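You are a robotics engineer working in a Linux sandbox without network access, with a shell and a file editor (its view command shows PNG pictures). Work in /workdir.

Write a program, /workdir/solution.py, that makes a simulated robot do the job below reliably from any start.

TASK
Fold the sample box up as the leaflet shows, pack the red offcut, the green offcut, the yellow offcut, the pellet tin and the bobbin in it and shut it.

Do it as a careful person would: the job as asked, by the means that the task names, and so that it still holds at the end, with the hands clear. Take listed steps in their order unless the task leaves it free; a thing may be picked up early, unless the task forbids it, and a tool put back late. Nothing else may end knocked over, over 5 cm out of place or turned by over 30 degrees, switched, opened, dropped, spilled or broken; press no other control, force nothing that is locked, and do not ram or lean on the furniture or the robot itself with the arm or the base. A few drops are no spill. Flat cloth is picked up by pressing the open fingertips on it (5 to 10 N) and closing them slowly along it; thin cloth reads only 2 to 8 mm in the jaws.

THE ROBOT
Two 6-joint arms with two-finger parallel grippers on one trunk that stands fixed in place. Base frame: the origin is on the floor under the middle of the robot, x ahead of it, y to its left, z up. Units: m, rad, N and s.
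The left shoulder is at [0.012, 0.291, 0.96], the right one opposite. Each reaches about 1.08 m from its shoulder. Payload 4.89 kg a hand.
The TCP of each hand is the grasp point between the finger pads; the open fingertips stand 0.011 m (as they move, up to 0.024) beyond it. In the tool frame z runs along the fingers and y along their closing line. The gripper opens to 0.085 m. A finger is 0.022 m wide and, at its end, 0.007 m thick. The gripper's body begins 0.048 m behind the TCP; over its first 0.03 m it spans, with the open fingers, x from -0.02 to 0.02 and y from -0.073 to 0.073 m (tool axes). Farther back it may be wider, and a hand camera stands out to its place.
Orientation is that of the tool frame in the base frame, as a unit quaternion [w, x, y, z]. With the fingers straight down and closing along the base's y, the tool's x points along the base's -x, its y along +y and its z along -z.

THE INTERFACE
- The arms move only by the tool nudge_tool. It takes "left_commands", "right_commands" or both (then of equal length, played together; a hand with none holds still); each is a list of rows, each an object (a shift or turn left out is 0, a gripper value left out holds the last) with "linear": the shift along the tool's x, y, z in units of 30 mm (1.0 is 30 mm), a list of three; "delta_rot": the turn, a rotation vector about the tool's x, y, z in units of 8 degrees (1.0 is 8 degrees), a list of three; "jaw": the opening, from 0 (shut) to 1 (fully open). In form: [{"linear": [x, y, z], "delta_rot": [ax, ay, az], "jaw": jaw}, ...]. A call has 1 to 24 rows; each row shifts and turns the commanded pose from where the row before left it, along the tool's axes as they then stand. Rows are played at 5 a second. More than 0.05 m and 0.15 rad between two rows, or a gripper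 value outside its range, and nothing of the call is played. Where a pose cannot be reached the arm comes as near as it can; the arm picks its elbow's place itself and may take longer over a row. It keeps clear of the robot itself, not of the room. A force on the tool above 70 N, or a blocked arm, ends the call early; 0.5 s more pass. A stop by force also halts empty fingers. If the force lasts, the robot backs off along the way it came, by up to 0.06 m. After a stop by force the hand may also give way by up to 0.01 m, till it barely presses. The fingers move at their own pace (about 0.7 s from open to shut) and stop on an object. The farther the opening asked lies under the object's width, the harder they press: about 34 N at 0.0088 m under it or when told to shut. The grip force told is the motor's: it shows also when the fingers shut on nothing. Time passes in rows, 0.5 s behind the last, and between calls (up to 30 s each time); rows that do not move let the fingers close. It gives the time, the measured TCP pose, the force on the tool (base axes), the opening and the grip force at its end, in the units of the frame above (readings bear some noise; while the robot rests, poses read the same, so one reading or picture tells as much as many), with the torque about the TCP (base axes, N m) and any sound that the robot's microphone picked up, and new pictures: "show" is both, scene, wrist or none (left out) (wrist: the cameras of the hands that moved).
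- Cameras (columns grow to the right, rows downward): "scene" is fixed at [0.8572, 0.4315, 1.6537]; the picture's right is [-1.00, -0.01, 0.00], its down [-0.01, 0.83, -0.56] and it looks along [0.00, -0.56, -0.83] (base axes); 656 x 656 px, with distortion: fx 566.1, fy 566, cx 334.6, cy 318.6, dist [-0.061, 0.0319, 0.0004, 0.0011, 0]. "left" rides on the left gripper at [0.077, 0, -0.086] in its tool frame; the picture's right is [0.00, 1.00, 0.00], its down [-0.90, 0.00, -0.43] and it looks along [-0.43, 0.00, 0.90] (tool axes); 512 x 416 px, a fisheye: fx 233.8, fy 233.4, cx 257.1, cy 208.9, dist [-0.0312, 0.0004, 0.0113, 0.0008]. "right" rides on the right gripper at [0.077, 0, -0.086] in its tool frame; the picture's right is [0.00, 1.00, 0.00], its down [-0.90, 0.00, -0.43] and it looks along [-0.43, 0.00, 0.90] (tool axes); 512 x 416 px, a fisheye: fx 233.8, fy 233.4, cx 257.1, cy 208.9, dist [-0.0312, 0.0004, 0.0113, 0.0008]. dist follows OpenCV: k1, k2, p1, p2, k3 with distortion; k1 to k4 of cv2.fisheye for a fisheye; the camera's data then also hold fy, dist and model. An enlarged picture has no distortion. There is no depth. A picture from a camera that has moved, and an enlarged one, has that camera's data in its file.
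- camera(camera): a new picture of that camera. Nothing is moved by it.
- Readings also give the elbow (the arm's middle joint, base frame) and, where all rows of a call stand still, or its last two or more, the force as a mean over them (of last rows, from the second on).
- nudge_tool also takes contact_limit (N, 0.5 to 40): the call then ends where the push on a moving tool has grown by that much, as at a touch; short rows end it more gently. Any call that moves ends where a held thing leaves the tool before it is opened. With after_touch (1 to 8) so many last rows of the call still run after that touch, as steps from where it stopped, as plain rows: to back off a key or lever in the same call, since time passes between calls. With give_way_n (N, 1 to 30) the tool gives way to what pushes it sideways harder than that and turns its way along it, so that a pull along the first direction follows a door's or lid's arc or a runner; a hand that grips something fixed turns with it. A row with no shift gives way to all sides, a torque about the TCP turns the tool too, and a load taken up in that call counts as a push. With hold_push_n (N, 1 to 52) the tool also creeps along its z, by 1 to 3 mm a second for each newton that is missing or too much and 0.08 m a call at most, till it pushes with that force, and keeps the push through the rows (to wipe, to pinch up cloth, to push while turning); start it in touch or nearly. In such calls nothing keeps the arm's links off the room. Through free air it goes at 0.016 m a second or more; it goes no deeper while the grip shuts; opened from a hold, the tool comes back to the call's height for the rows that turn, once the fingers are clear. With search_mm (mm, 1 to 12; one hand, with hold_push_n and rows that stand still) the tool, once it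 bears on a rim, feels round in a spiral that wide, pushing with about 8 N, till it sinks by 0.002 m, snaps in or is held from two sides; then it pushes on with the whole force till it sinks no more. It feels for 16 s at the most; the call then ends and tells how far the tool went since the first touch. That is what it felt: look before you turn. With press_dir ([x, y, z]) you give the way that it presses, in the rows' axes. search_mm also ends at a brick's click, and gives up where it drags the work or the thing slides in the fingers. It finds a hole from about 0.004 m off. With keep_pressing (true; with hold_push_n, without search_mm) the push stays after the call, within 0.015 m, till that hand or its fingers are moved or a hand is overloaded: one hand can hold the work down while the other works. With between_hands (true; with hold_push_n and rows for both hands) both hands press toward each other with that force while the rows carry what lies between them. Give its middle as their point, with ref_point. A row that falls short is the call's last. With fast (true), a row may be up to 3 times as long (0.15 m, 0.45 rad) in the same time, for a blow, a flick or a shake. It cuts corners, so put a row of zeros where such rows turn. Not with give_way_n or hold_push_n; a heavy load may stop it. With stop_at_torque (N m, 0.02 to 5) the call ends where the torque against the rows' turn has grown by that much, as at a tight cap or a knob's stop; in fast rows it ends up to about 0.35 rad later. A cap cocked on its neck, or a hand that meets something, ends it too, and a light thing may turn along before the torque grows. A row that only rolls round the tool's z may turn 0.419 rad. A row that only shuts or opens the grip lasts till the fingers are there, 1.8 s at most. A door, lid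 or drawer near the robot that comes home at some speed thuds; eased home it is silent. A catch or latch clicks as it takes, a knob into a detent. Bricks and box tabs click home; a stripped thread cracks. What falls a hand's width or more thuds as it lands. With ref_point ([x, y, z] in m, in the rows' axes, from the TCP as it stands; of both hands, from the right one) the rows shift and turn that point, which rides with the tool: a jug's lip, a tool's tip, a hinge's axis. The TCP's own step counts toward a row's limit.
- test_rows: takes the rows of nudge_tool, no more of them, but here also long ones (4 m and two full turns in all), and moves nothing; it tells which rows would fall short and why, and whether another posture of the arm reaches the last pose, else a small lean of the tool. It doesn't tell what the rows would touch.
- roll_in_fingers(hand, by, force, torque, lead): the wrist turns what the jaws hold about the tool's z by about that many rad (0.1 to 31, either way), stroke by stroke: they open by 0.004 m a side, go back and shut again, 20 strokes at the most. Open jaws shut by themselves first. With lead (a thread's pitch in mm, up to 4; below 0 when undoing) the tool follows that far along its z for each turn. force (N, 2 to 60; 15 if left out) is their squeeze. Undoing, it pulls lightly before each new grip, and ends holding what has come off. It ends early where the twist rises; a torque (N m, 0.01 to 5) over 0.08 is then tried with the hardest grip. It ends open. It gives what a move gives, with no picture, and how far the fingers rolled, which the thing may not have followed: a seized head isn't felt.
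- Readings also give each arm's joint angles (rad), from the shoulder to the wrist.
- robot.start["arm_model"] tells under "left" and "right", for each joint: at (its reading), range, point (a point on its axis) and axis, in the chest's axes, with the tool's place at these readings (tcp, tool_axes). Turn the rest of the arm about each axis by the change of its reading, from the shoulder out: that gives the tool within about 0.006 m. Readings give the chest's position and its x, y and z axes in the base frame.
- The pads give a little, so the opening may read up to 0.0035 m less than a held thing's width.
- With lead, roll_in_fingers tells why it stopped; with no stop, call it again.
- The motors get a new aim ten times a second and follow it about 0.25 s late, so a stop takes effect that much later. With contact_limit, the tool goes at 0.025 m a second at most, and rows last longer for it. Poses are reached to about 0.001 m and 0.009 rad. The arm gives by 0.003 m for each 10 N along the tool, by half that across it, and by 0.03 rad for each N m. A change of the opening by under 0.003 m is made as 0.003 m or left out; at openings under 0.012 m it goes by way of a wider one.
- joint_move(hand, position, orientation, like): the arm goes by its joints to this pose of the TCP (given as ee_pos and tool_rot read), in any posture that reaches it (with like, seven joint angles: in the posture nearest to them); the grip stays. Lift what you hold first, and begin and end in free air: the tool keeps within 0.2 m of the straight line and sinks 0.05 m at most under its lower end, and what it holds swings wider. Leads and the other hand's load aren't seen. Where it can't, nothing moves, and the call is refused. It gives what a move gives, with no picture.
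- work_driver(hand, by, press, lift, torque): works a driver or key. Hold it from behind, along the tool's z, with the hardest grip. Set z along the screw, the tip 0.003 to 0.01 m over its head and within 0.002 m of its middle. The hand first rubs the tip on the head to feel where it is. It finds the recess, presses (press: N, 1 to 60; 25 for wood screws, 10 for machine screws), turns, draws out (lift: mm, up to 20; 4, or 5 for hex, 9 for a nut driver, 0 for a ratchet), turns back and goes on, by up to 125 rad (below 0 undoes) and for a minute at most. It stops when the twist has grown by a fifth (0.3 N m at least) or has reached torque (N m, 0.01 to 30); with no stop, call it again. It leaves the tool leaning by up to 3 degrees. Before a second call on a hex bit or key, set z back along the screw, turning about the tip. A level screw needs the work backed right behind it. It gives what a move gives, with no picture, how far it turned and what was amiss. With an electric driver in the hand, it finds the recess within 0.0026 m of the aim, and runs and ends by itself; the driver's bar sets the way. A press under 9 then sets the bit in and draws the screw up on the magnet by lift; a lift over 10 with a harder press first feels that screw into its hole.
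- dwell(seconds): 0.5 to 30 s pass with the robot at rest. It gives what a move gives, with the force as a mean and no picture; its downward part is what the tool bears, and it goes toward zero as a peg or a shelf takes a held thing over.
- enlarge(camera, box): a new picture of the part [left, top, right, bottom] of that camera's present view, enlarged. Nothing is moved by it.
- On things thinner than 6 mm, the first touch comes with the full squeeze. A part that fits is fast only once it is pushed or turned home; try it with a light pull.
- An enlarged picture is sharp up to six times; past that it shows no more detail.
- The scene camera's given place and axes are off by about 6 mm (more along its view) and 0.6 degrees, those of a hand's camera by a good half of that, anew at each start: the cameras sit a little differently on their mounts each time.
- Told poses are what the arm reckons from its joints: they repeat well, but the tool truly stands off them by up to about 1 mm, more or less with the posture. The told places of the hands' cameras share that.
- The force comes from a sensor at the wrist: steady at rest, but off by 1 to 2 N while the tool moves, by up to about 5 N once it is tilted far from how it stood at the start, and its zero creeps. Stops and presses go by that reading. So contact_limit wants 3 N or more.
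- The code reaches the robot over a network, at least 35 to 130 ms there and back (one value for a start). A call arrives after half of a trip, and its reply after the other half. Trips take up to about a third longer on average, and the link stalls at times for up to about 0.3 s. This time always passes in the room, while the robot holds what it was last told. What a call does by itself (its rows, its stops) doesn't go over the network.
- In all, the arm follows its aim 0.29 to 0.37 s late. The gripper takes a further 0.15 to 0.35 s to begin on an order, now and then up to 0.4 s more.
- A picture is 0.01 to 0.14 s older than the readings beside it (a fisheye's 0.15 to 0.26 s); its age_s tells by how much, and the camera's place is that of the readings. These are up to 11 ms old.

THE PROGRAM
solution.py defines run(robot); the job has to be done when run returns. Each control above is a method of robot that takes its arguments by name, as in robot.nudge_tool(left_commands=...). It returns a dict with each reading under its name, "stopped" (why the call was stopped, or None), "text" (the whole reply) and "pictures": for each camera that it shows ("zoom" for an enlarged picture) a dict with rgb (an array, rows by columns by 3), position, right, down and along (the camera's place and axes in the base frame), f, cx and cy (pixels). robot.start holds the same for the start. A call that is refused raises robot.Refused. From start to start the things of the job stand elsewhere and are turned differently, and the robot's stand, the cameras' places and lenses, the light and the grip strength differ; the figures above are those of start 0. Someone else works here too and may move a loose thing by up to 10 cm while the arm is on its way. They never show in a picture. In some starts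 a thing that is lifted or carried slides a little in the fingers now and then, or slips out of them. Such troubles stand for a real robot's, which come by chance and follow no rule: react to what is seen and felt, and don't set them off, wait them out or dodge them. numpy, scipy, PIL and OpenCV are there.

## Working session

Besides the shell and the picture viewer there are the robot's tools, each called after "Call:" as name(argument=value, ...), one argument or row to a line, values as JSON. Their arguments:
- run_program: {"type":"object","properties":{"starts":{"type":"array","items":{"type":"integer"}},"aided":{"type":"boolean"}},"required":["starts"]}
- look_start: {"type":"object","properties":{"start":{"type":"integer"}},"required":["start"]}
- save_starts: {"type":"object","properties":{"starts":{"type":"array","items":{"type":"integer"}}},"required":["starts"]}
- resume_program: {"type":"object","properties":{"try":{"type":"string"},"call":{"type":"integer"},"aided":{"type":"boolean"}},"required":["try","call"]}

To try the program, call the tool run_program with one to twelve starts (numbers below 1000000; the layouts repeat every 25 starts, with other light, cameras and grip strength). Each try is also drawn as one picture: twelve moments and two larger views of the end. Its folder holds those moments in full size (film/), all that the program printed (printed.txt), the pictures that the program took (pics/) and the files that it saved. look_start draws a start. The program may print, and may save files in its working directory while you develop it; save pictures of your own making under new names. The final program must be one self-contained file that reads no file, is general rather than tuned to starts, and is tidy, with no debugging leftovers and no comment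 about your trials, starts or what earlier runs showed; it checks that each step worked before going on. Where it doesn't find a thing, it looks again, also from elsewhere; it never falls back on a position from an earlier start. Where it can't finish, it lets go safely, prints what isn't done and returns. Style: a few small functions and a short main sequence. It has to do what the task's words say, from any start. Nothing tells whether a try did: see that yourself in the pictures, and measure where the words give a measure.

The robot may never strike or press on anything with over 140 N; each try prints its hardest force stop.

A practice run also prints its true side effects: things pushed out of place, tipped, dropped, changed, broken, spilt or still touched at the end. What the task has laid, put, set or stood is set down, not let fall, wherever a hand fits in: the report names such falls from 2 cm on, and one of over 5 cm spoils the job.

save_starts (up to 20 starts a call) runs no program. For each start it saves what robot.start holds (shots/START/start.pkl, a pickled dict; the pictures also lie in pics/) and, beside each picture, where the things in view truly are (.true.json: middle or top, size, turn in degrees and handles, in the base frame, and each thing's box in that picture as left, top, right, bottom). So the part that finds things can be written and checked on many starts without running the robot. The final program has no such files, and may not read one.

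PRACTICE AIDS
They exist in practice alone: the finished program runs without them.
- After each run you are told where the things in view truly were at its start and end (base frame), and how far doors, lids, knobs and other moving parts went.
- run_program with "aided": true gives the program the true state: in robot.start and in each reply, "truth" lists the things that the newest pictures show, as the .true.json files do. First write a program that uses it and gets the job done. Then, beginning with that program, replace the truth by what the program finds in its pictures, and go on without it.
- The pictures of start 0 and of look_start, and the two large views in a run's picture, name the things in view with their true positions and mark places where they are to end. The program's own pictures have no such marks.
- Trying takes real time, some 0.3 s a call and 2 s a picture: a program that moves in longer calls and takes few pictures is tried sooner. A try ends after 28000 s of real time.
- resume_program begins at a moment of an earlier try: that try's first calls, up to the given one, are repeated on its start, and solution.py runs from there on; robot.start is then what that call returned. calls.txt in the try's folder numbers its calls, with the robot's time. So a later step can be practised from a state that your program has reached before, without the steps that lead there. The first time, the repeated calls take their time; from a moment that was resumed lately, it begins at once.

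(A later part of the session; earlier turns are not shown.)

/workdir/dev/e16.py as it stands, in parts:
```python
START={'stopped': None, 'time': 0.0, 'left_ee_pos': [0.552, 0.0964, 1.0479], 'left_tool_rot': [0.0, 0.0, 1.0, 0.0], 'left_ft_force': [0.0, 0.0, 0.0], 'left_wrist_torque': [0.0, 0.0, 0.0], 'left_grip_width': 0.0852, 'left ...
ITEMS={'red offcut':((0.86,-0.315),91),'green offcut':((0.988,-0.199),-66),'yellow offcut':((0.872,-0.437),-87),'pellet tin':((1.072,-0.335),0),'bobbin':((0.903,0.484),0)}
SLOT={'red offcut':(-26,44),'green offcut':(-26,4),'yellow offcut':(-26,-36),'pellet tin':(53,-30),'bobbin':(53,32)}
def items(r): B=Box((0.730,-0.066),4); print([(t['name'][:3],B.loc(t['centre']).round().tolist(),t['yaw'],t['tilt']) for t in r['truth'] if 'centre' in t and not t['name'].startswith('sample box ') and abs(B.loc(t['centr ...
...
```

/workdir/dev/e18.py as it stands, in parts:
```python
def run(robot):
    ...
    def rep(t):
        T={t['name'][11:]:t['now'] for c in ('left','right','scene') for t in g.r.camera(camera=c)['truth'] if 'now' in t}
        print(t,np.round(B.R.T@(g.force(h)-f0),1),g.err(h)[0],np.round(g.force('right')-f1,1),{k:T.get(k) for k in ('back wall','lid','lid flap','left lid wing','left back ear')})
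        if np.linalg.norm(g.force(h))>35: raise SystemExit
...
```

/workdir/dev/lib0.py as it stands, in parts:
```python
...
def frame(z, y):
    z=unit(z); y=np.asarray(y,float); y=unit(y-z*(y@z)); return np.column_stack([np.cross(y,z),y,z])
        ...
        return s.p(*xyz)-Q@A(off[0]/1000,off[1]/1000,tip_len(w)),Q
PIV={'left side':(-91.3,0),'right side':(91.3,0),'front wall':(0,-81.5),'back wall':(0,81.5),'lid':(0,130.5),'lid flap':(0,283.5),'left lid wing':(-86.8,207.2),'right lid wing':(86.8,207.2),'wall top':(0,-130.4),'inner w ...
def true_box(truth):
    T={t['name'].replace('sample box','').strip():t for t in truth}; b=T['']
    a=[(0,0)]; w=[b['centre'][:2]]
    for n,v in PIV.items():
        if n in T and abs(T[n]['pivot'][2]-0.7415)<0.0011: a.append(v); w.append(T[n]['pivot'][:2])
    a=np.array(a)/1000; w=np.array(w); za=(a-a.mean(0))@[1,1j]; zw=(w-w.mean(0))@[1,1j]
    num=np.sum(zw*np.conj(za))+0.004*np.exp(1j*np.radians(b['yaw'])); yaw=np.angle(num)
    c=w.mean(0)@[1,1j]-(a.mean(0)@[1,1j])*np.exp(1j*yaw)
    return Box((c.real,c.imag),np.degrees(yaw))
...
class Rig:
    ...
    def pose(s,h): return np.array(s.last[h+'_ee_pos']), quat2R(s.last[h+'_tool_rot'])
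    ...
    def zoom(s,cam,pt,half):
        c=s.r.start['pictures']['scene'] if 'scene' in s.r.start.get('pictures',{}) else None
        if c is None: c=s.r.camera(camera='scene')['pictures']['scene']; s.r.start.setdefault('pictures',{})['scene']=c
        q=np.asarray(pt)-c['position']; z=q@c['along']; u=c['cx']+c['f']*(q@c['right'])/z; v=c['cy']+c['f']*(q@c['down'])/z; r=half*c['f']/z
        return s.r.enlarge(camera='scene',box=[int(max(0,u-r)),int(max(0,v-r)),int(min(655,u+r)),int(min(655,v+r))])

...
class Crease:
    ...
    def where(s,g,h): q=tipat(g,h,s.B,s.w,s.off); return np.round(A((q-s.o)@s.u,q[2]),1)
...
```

```bash
mkdir -p /workdir/src && cd /workdir && cat > src/a_geometry.py <<'E'
"""Fold the sample box, pack the five things in it and shut it.

Lengths are in mm and angles in degrees. The box frame lies in the middle of the box's floor, on the
table: X points away from the robot, Y toward the lid, Z up.
"""
import cv2
import numpy as np
from scipy.optimize import least_squares
from scipy.spatial.transform import Rotation

X, Y, Z = np.eye(3)
OPEN = 85.0          # widest opening of the jaws
CARD = 3.0           # thickness of the card
REACH = 895.0        # radius round an arm's first axis within which it works with upright fingers
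NEAR, FAR = -1, 1    # signs of X
FRONT, BACK = -1, 1  # signs of Y


class Trouble(Exception):
    """A move did not go as planned; the step may be tried again."""


class Unfinished(Exception):
    """A step cannot be done."""


# ---------------------------------------------------------------- geometry

def vec(*values):
    return np.array(values, float)


def unit(v):
    return v / np.linalg.norm(v)


def cos_sin(angle):
    return vec(np.cos(np.radians(angle)), np.sin(np.radians(angle)))


def turn(axis, angle):
    return cv2.Rodrigues(unit(axis) * np.radians(angle))[0]


def turn_between(a, b):
    """Rotation vector (rad, in the axes of a) that takes orientation a to b."""
    return Rotation.from_matrix(a.T @ b).as_rotvec()


def upright(camera_side):
    """Tool orientation with the fingers straight down and the camera on the given side."""
    return np.column_stack([camera_side, np.cross(-Z, camera_side), -Z])


def tip_length(width):
    """How far the fingertips stand beyond the TCP at this opening."""
    return np.sqrt(57.1 ** 2 - (width / 2 - 5.9) ** 2) - 32.8


def along_outline(corners, spacing):
    """Evenly spaced points on a counter-clockwise polygon, and the outward normal at each."""
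    points, normals = [], []
    for a, b in zip(corners, np.roll(corners, -1, axis=0)):
        count = int(np.ceil(np.linalg.norm(b - a) / spacing))
        points += [a + (b - a) * i / count for i in range(count)]
        normals += [np.cross(unit(b - a), Z)] * count
    return np.array(points), np.array(normals)


# ---------------------------------------------------------------- the box

class Panel:
    """One panel of the flat blank: it hangs on its parent by a crease and lies along 'out' from it."""

    def __init__(self, parent, crease, out, corners):
        self.parent, self.out = parent, out
        self.hinge, self.axis = out * crease + Z * CARD / 2, np.cross(out, Z)
        corners = np.array([(x, y, CARD / 2) for x, y in corners])
        if np.cross(corners, np.roll(corners, -1, axis=0)).sum(0)[2] < 0:
            corners = corners[::-1]
        self.rim, self.normals = along_outline(corners, 7)
        self.middles = (self.rim + np.roll(self.rim, -1, axis=0)) / 2


def mirrored(half):
    return half + [(-x, y) for x, y in reversed(half)]


def side(sx):
    return f"{'near' if sx == NEAR else 'far'} side"


def ear(sx, sy):
    return f"{'near' if sx == NEAR else 'far'} {'front' if sy == FRONT else 'back'} ear"


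def wing(sx):
    return f"{'near' if sx == NEAR else 'far'} wing"


def blank_panels():
    panels = {
        'floor': Panel(None, 0, Y, mirrored([(91.5, -81.5), (91.5, 81.5)])),
        'front wall': Panel('floor', 81.5, -Y, mirrored([(93, -81.5), (93, -130.4)])),
        'wall top': Panel('front wall', 130.4, -Y, mirrored([(93, -130.4), (93, -137.5)])),
        'inner wall': Panel('wall top', 137.5, -Y, mirrored(
            [(89, -137.5), (86, -185), (67, -185), (67, -188), (34, -188), (34, -185)])),
        'back wall': Panel('floor', 81.5, Y, mirrored([(92.5, 81.5), (92.5, 130.5)])),
        'lid': Panel('back wall', 130.5, Y, mirrored([(88.5, 130.5), (88.5, 283.5)])),
        'flap': Panel('lid', 283.5, Y, mirrored([(84, 283.5), (84, 287), (72, 324)]))}
    wing_corners = [(86.8, 138), (88.5, 138), (104, 141.5), (117, 151), (125.5, 166), (128.5, 183), (128.5, 263),
                    (89.5, 279), (86.8, 279)]
    for sx in (NEAR, FAR):
        def placed(corners, sy=1):
            return [(sx * x, sy * y) for x, y in corners]
        panels[side(sx)] = Panel('floor', 91.3, sx * X, placed([(91.3, -79.5), (140.5, -79.5), (140.5, 79.5), (91.3, 79.5)]))
        for sy, corner, end in ((FRONT, 118.5, 139), (BACK, 115, 135.5)):
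            corners = [(94.5, 78), (139, 78), (139, corner), (128.5, end), (94.5, end)]
            panels[ear(sx, sy)] = Panel(side(sx), 78, sy * Y, placed(corners, sy))
        panels[wing(sx)] = Panel('lid', 86.8, sx * X, placed(wing_corners))
    return panels


PANELS = blank_panels()


class Box:
    """Where the box lies (x, y, yaw, on a table of some height) and how far each crease is folded."""

    def __init__(self, pose, table, angles=None):
        self.pose, self.table = vec(*pose), table
        self.angles = dict(angles or dict.fromkeys(PANELS, 0.0))
        self.axes, self.origin = turn(Z, self.pose[2]), vec(*self.pose[:2], table)

    def changed(self, pose=None, angles=()):
        return Box(self.pose if pose is None else pose, self.table, {**self.angles, **dict(angles)})

    def to_base(self, points):
        return np.asarray(points, float) @ self.axes.T + self.origin

    def to_local(self, points):
        return (points - self.origin) @ self.axes

    def frames(self):
        """For each panel, the rotation and shift that take it from the flat blank to the base frame."""
        frames = {None: (self.axes, self.origin)}
        for name, panel in PANELS.items():
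            axes, shift = frames[panel.parent]
            fold = turn(panel.axis, self.angles[name])
            frames[name] = axes @ fold, shift + axes @ (panel.hinge - fold @ panel.hinge)
        return frames

    def rim(self):
        """Points along the edges of all panels, in the base frame."""
        frames = self.frames()
        return np.vstack([panel.rim @ frames[name][0].T + frames[name][1] for name, panel in PANELS.items()])

    def aim(self, tip, axes, width=0.0, across=0.0):
        """Waypoint that puts the point 'across' from the middle of the fingertips at 'tip' (box frame)."""
        axes = self.axes @ axes
        return self.to_base(tip) - axes @ vec(0, across, tip_length(width)), axes, width


E
cat > src/b_vision.py <<'E'
# ---------------------------------------------------------------- seeing

# Colours as (log red/green, log blue/green), counted from the colour of the table.
HUES = {'table': (0, 0), 'card': (0.32, -0.39), 'grey': (0.2, -0.14), 'red': (1.0, -0.17),
        'green': (-0.38, -0.47), 'yellow': (0.32, -1.05), 'blue': (-0.4, 0.47)}


class View:
    """A hand camera's picture, with the camera's pose and a mask for each colour."""

    def __init__(self, picture, mount, tint, table):
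        self.picture, self.mount = picture, mount
        self.told_axes = np.column_stack([picture[key] for key in ('right', 'down', 'along')])
        rgb = picture['rgb'].astype(np.float32) + 4
        smooth = cv2.GaussianBlur(rgb, (0, 0), 0.6)
        hue = np.log(smooth[..., ::2] / smooth[..., 1:2])
        self.tint = self.table_tint(hue, table) if tint is None else tint
        nearest = np.argmin([((hue - self.tint - h) ** 2).sum(-1) for h in HUES.values()], axis=0)
        lit = smooth.max(-1) > 42
        self.mask = {name: ((nearest == i) & lit).astype(np.float32) for i, name in enumerate(HUES)}
        self.warmth = (rgb[..., 0] / np.exp(self.tint[0]) - rgb[..., 2] / np.exp(self.tint[1])).astype(np.float32)
        self.light = smooth[..., 1] / np.percentile(smooth[..., 1][lit], 75)

    def table_tint(self, hue, table):
        """The table's colour in this camera: the commonest one that has the card's colour beside it."""
        ground = np.dstack([*np.meshgrid(np.arange(650, 1000, 4), np.arange(-500, 400, 4)), np.full((225, 88), table)])
        pixels = self.project(ground)
        bright = self.sample(self.picture['rgb'][..., 1], pixels) > 70
        counts, edges, _ = np.histogram2d(*self.sample(hue, pixels)[bright].T, bins=200, range=[(-1, 1)] * 2)
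        counts = cv2.GaussianBlur(counts, (0, 0), 2)
        card = np.roll(counts, [-round(100 * h) for h in HUES['card']], axis=(0, 1))
        return edges[list(np.unravel_index(np.argmax(counts * (card + 0.01)), counts.shape))] + 0.005

    def camera(self):
        """Position and axes of the camera, corrected by the error of its mount (mm, degrees)."""
        return (1000 * np.asarray(self.picture['position']) + self.told_axes @ self.mount[:3],
                self.told_axes @ cv2.Rodrigues(np.radians(self.mount[3:]))[0])

    def project(self, points):
        position, axes = self.camera()
        q, lens = (points - position) @ axes, self.picture
        radius = np.hypot(q[..., 0], q[..., 1]) + 1e-9
        angle = np.minimum(np.arctan2(radius, q[..., 2]), 1.5)
        scale = angle * np.polyval([*lens['dist'][::-1], 1], angle ** 2) / radius
        return np.stack([lens['cx'] + lens['f'] * scale * q[..., 0], lens['cy'] + lens['fy'] * scale * q[..., 1]], -1)

    @staticmethod
    def sample(image, pixels):
        return cv2.remap(image, pixels.astype(np.float32), None, cv2.INTER_LINEAR)

    def from_above(self, colour, grid, height):
        """The mask of a colour, as it falls on a level plane."""
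        return self.sample(self.mask[colour], self.project(grid.points(height)))

    def silhouette(self, box):
        mask = np.zeros(self.light.shape, np.uint8)
        frames = box.frames()
        for name, panel in PANELS.items():
            axes, shift = frames[name]
            for depth in (-CARD / 2, 0, CARD / 2):
                outline = self.project((panel.rim + depth * Z) @ axes.T + shift)
                cv2.fillPoly(mask, [np.round(outline * 16).astype(np.int32)], 1, shift=4)
        return mask

    def agreement(self, box):
        """Card pixels that the box's silhouette covers, less the table pixels that it covers."""
        return float((self.silhouette(box) * (self.mask['card'] - self.mask['table'])).sum())

    def edge_matches(self, box, reach):
        """For each panel: points of its silhouette edges, the nearby card-to-table edge pixels, and their normals."""
        covered, frames, position = self.silhouette(box), box.frames(), self.camera()[0]
        steps = np.arange(-reach - 4, reach + 4.1, 0.5)
        matches = []
        for name, panel in PANELS.items():
            axes, shift = frames[name]
            sight = (position - shift) @ axes - panel.middles
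            edge_on = np.sign((sight * panel.normals).sum(1))
            flat = panel.middles - np.outer(edge_on * np.sign(sight[:, 2]), Z * CARD / 2)
            pixels, ahead, inward = (self.project(p @ axes.T + shift) for p in (
                flat, flat + np.cross(Z, panel.normals), panel.middles - panel.normals * CARD / 2))
            normals = (ahead - pixels)[:, ::-1] * (1, -1)
            normals *= (np.sign(((pixels - inward) * normals).sum(1)) / np.linalg.norm(normals, axis=1))[:, None]
            lines = pixels[:, None] + steps[:, None] * normals[:, None]
            free = ~self.sample(covered, lines)[:, (steps > 2) & (steps < 5.5)].any(1)
            card, table, warmth = (self.sample(m, lines) for m in (self.mask['card'], self.mask['table'], self.warmth))
            edge = (card[:, :-16] + card[:, 3:-13] > 1.5) & (table[:, 13:-3] + table[:, 16:] > 1.5)
            drop = np.where(edge, warmth[:, 6:-10] - warmth[:, 10:-6], 0)
            found = free & (drop.max(1) > 4)
            if found.any():
                weight = np.maximum(drop - 0.5 * drop.max(1, keepdims=True), 0)[found]
                offset = weight @ steps[8:-8] / weight.sum(1)
                matches.append((name, flat[found], pixels[found] + offset[:, None] * normals[found], normals[found]))
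        return matches


class Grid:
    """A level raster round a centre; its rows run along x, its columns along y."""

    def __init__(self, centre, half, cell):
        self.cell = cell
        self.x, self.y = (c + np.arange(-h, h + cell / 2, cell) for c, h in zip(centre, half))

    def points(self, height):
        x, y = np.meshgrid(self.x, self.y, indexing='ij')
        return np.dstack([x, y, np.full_like(x, height)])

    def index(self, points):
        return (points[..., :2] - (self.x[0], self.y[0])) / self.cell

    def lookup(self, image, points):
        row, column = np.moveaxis(np.round(self.index(points)).astype(int), -1, 0)
        return image[np.clip(row, 0, len(self.x) - 1), np.clip(column, 0, len(self.y) - 1)]

    def peak(self, score):
        row, column = np.unravel_index(np.argmax(score), score.shape)
        return score[row, column], vec(self.x[row], self.y[column])


BENCH = Grid((860, 0), (380, 760), 4)


def search_box(view, box, yaws):
    """Coarse pose of the box: its outline from this viewpoint is tried all over the bench."""
    card, table = (view.from_above(colour, BENCH, box.table) for colour in ('card', 'table'))
    position, window, best = view.camera()[0], Grid((0, 0), (400, 400), BENCH.cell), (-np.inf, None)
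    for yaw in yaws:
        turned = box.changed((*box.pose[:2], yaw))
        template, frames = np.zeros((len(window.x), len(window.y)), np.float32), turned.frames()
        for name, panel in PANELS.items():
            ray = panel.rim @ frames[name][0].T + frames[name][1] - position
            shadow = position + ray * (box.table - position[2]) / np.minimum(ray[:, 2:], -20)
            cv2.fillPoly(template, [np.round(window.index(shadow - box.origin)[:, ::-1]).astype(np.int32)], 1)
        score, place = BENCH.peak(cv2.filter2D(card - table, -1, template, borderType=cv2.BORDER_CONSTANT))
        best = max(best, (score, (*place, yaw)), key=lambda b: b[0])
    return box.changed(best[1])


def scan_angle(view, box, name):
    """The box with this crease folded as far as best agrees with the picture."""
    trials = [box.changed(angles={name: angle}) for angle in (box.angles[name], *range(0, 111, 6))]
    return max(trials, key=lambda b: view.agreement(b) - 0.3 * abs(b.angles[name] - box.angles[name]))


def fit_box(views, box, slack, mounts=()):
    """Fit the pose, the creases named in slack (with their spread) and the given camera mounts to the card's edges.

    Returns the box, the number of edge points that lie on its outline, and their share of those found."""
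    names, believed = list(slack), box
    start = np.r_[box.pose, [box.angles[n] for n in names], np.zeros(6 * len(mounts))]
    spread = np.r_[30, 30, 10, [slack[n] for n in names], [4, 4, 4, 0.4, 0.4, 0.4] * len(mounts)]

    def unpack(values):
        for mount, value in zip(mounts, values[3 + len(names):].reshape(-1, 6)):
            mount[:] = value
        return believed.changed(values[:3], zip(names, values[3:]))

    def misses(values, matches):
        frames = unpack(values).frames()
        return np.concatenate([
            ((view.project(np.vstack([p @ frames[n][0].T + frames[n][1] for n, p, _, _ in found]))
              - np.vstack([m[2] for m in found])) * np.vstack([m[3] for m in found])).sum(1)
            for view, found in zip(views, matches) if found] + [np.zeros(0)])

    values = start
    for reach in (14, 8, 4, 3):
        matches = [view.edge_matches(unpack(values), reach) for view in views]
        soft = reach / 6
        values = least_squares(lambda v: np.r_[soft * np.arctan(misses(v, matches) / soft), (v - start) / spread],
                               values, x_scale=spread, max_nfev=12).x
    close = abs(misses(values, matches)) < 1.2
    return unpack(values), close.sum(), close.sum() / max(len(close), 1)


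class Thing:
    """Something to be packed, and its place in the box. An offcut lies on its side; the others stand."""

    def __init__(self, name, colour, width, height, slot):
        self.name, self.colour, self.width, self.height, self.slot = name, colour, width, height, vec(*slot, CARD)
        self.lying = 'offcut' in name
        self.foot, self.yaw = None, 0.0

    def spine(self):
        """Points on the ground that the thing reaches half its width beyond."""
        return self.foot + np.outer(np.linspace(-42, 42, 5) * self.lying, turn(Z, self.yaw) @ X)

    def regions(self, offsets, yaw):
        """Which of these offsets from its middle fall on its coloured parts, and which on its white part."""
        along, across = np.moveaxis(offsets[..., :2] @ turn(Z, yaw)[:2, :2], -1, 0)
        if self.lying:
            body = (abs(across) < 11) & (abs(along) < 49)
            return [body & (along > 21), body & (along < -21)], body & (abs(along) < 17)
        radius = np.hypot(along, across)
        if self.colour == 'red':
            return [radius < 17], (radius > 18) & (radius < 22)
        return [radius < 22], None


def things_to_pack():
    return [Thing('red offcut', 'red', 24, 24, (-25, 44)), Thing('green offcut', 'green', 24, 24, (-25, 4)),
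            Thing('yellow offcut', 'yellow', 24, 24, (-25, -36)), Thing('pellet tin', 'red', 44, 30, (52, -30)),
            Thing('bobbin', 'blue', 46, 30, (52, 30))]


def find_thing(view, thing, grid, ground):
    """How well the thing shows in the picture (about 0.5 to 1 if it does), its foot and its yaw."""
    level = ground + (thing.height / 2 if thing.lying else thing.height)
    colour = view.from_above(thing.colour, grid, level)
    white = view.from_above('grey', grid, level) * (view.sample(view.light, view.project(grid.points(level))) > 0.75)
    window, best = Grid((0, 0), (60, 60), grid.cell).points(0), (0, None, 0)

    def share(image, region):
        return cv2.filter2D(image, -1, region / region.sum(dtype=np.float32), borderType=cv2.BORDER_CONSTANT)

    for yaw in range(-90, 90, 6) if thing.lying else (0,):
        coloured, label = thing.regions(window, yaw)
        shares = [share(colour, region) for region in coloured]
        if label is not None:
            shares.append(share(white, label) - share(colour, label))
        score, place = grid.peak(0.7 * np.min(shares, axis=0) + 0.3 * np.mean(shares, axis=0))
        best = max(best, (score, place, yaw), key=lambda b: b[0])
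    score, place, yaw = best
    if score < 0.1:
        return 0, None, 0
    fine = Grid(place, (66, 66), 1)
    colour, points = view.from_above(thing.colour, fine, level), fine.points(level)
    for _ in range(2):
        spots = [colour * cv2.dilate(region.astype(np.uint8), np.ones((11, 11))) + 1e-9
                 for region in thing.regions(points[..., :2] - place, yaw)[0]]
        middles = [np.average(points, axis=(0, 1), weights=np.dstack([spot] * 3))[:2] for spot in spots]
        place = np.mean(middles, axis=0)
        yaw = np.degrees(np.arctan2(*(middles[0] - middles[-1])[::-1]))
    if thing.lying:
        # The upper side of a cylinder, which is the one seen, seems shifted along it away from the camera.
        axis, sight = cos_sin(yaw), vec(*place, level) - view.camera()[0]
        place = place - axis * 9.4 * (sight[:2] @ axis) / np.hypot(sight[2], sight[:2] @ cos_sin(yaw + 90))
    return score, vec(*place, ground), yaw


E
cat > dev/vt.py <<'E'
import json,glob,pickle,time,sys
exec(open('/workdir/src/a_geometry.py').read()+open('/workdir/src/b_vision.py').read())
np.set_printoptions(suppress=True,precision=2,linewidth=200)
def loadpic(f):
    c=json.load(open(f[:-4]+'.json')); c['rgb']=cv2.imread(f)[:,:,::-1].copy(); return c
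PIV={'left side':(-91.3,0),'right side':(91.3,0),'front wall':(0,-81.5),'back wall':(0,81.5),'lid':(0,130.5),'lid flap':(0,283.5),'left lid wing':(-86.8,207.2),'right lid wing':(86.8,207.2),'wall top':(0,-130.4),'inner wall':(0,-137.5)}
def true_pose(truth):
    T={t['name'].replace('sample box','').strip():t for t in truth}; b=T['']
    a=[(0,0)]; w=[b['centre'][:2]]
    for n,v in PIV.items():
        if n in T and abs(T[n]['pivot'][2]-0.7415)<0.0011: a.append(v); w.append(T[n]['pivot'][:2])
    a=np.array(a)/1000; w=np.array(w); za=(a-a.mean(0))@[1,1j]; zw=(w-w.mean(0))@[1,1j]
    num=np.sum(zw*np.conj(za))+0.004*np.exp(1j*np.radians(b['yaw'])); yaw=np.angle(num)
    c=w.mean(0)@[1,1j]-(a.mean(0)@[1,1j])*np.exp(1j*yaw)
    return vec(1000*c.real,1000*c.imag,np.degrees(yaw))
def draw(view,box,k=3,reach=3):
    im=cv2.resize(view.picture['rgb'][:,:,::-1],None,fx=k,fy=k,interpolation=cv2.INTER_CUBIC); fr=box.frames()
    P=lambda p: tuple(np.round(((p+.5)*k-.5)*16).astype(int))
    for n,flat,px,nm in view.edge_matches(box,reach):
        for a,b in zip(view.project(flat@fr[n][0].T+fr[n][1]),px):
            cv2.circle(im,P(b),24,(0,255,0),-1,cv2.LINE_AA,4); cv2.circle(im,P(a),16,(0,0,255),-1,cv2.LINE_AA,4)
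    return im
E
cat > /tmp/t.py <<'E'
exec(open('dev/vt.py').read())
for s in range(12):
    T=json.load(open(f'shots/{s}/pics/000_scene.true.json'))['things']; tp=true_pose(T); T={t['name']:t for t in T}
    t0=time.time(); vs={h:View(loadpic(f'shots/{s}/pics/000_{h}.png'),np.zeros(6),None,740) for h in ('left','right')}
    v=vs['left']; b=search_box(v,Box((780,0,0),740),range(-180,180,5)); c=b.pose-tp; t1=time.time()
    b,n,sh=fit_box([v],b,{}); e=b.pose-tp; b,n2,sh2=fit_box([v],b,{},[v.mount]); t2=time.time()
    print(s,v.tint,vs['right'].tint,c,e,n,round(sh,2),'|',b.pose-tp,n2,round(sh2,2),v.mount,'%.1f %.1f'%(t1-t0,t2-t1))
    if s==8: cv2.imwrite('pics/sheet.png',draw(v,b,5)[700:1600,300:1800])
    o=''
    for th in things_to_pack():
        sc,f,y=find_thing(vs['left' if th.name=='bobbin' else 'right'],th,BENCH,740); t=T[th.name]
        o+=f"  {th.name[:3]} {sc:.2f} "+(f"{(f[:2]-1000*vec(*t['centre'][:2])).round(0)} {((y-t['yaw']+90)%180-90)*th.lying:.0f}" if sc else '')
    print(o,'%.1f'%(time.time()-t2))
E
python3 /tmp/t.py
```

```text
0 [-0.21  0.2 ] [-0.2   0.17] [-6.08 -2.02 -1.42] [-2.64 -1.12 -0.23] 132 0.99 | [-1.72 -1.79 -0.36] 134 1.0 [ 0.01  0.6  -1.3   0.02 -0.09 -0.04] 0.8 0.2
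  red 1.00 [-8. -3.] -1  gre 0.96 [-8. -1.] -1  yel 0.80 [-11.  -3.] -0  pel 0.54 [-194. -135.] -0  bob 0.94 [ 3. -2.] -0 1.2
1 [-0.19  0.16] [-0.18  0.15] [-1.07 -3.95 -1.56] [ 0.95 -3.35 -0.59] 191 0.95 | [ 1.28 -3.1  -0.52] 194 0.97 [-0.01 -0.92  1.92 -0.17 -0.06 -0.03] 0.5 0.2
  red 0.96 [ 2. -3.] -1  gre 0.86 [ 3. -3.] -1  yel 0.80 [ 3. -5.] -0  pel 0.37 [-220.  -51.] -0  bob 0.00  1.2
2 [-0.21  0.15] [-0.22  0.16] [-0.26  2.19  0.26] [ 1.15  1.93 -0.24] 143 0.73 | [ 4.3  -0.79 -0.21] 187 0.94 [ 0.06  1.69 -3.67 -0.18  0.   -0.  ] 0.5 0.3
  red 0.97 [-4.  1.] -1  gre 0.96 [-5.  2.] 2  yel 0.88 [-3.  4.] -0  pel 0.54 [170. 108.] 0  bob 0.90 [4. 1.] -0 1.4
3 [-0.23  0.16] [-0.19  0.16] [-0.77  2.89 -1.77] [2.87 5.04 0.12] 146 0.98 | [1.21 4.99 0.18] 145 0.97 [ 0.   -0.11  0.29  0.15 -0.03 -0.01] 0.6 0.2
  red 0.92 [10. -3.] -0  gre 0.92 [ 8. -2.] -1  yel 0.89 [14. -2.] -1  pel 0.45 [-72.  58.] -0  bob 0.94 [1. 7.] 0 1.3
4 [-0.12  0.09] [-0.16  0.12] [-5.19 -5.75  0.62] [-7.02 -4.7  -0.24] 168 0.78 | [-7.16  0.54 -0.15] 183 0.84 [-0.1  -1.46  3.08 -0.1   0.38  0.18] 0.6 0.3
  red 0.18 [  2. -20.] 3  gre 0.95 [-4. -4.] 0  yel 0.90 [-6. -1.] 1  pel 0.41 [-110.  -93.] -0  bob 0.91 [-6.  2.] 0 1.3
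5 [-0.14  0.09] [-0.15  0.08] [-3.65  2.19  0.54] [-5.33  2.56 -0.22] 145 0.72 | [-2.26  1.63 -0.2 ] 170 0.85 [ 0.02  1.02 -2.26 -0.29  0.09  0.04] 0.7 0.3
  red 0.97 [3. 0.] -0  gre 0.92 [5. 0.] -0  yel 0.75 [7. 2.] 1  pel 0.46 [-349.   55.] 0  bob 0.83 [-4.  5.] 0 1.3
6 [-0.21  0.15] [-0.11  0.08] [-8.05 -1.16 -1.53] [-2.22 -1.44 -0.27] 130 0.82 | [-3.51  1.62 -0.18] 143 0.91 [-0.06 -0.89  1.92 -0.06  0.15  0.07] 0.5 0.3
  red 0.96 [-5. -4.] 0  gre 0.99 [-8. -5.] -1  yel 0.90 [-7. -1.] -0  pel 0.43 [-230.   49.] 0  bob 0.44 [-9.  9.] 0 1.3
7 [-0.15  0.1 ] [-0.16  0.14] [-4.88 -4.75 -1.87] [-2.44 -6.09 -0.37] 127 0.64 | [ 3.29 -6.53 -0.24] 192 0.95 [ 0.01  0.76 -1.81 -0.41 -0.18 -0.08] 0.6 0.2
  red 0.98 [-7.  1.] -1  gre 0.95 [-3. -2.] 0  yel 0.92 [-7. -2.] 1  pel 0.50 [-202. -222.] 0  bob 0.79 [ 5. -9.] 0 1.4
8 [-0.1   0.07] [-0.18  0.13] [ 1.9  -1.83 -1.98] [ 3.27 -2.95 -0.47] 199 0.93 | [ 2.48 -4.22 -0.45] 188 0.87 [ 0.02  0.69 -1.42  0.2  -0.02 -0.01] 0.8 0.3
  red 0.96 [-3.  0.] -0  gre 0.97 [-1.  0.] 1  yel 0.31 [-6. -2.] -2  pel 0.28 [-157.  148.] -0  bob 0.95 [ 5. -3.] 0 1.5
9 [-0.19  0.13] [-0.17  0.12] [-0.04 -5.45  1.95] [-2.73 -4.24 -0.44] 193 0.93 | [-1.79 -2.25 -0.58] 192 0.93 [-0.04 -0.16  0.31 -0.16  0.21  0.1 ] 0.6 0.2
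  red 0.97 [-7. -7.] -1  gre 0.95 [-6. -6.] 0  yel 0.96 [-4. -7.] 0  pel 0.55 [ 15. -76.] -0  bob 0.94 [ 1. -1.] 0 1.5
10 [-0.16  0.1 ] [-0.16  0.1 ] [10.79 -5.86 -1.07] [ 9.87 -2.15 -0.29] 164 0.77 | [ 5.42 -3.38 -0.13] 202 0.94 [ 0.01 -2.13  4.65  0.09  0.01  0.  ] 0.7 0.3
  red 0.97 [-9.  1.] 0  gre 0.93 [-9. -1.] -1  yel 0.78 [-9. -2.] -1  pel 0.46 [-9.  2.] 0  bob 0.95 [4. 1.] -0 1.2
11 [-0.17  0.16] [-0.16  0.16] [-2.   -4.22  0.1 ] [-3.4  -3.54 -0.45] 142 0.8 | [ 2.26 -2.87 -0.05] 167 0.93 [-0.01  0.48 -1.24 -0.38  0.03  0.02] 0.6 0.3
  red 0.90 [ 4. -2.] -1  gre 1.00 [ 2. -1.] -1  yel 0.76 [ 7. -3.] 0  pel 0.40 [2. 0.] -0  bob 0.88 [-2. -1.] 0 1.3
```

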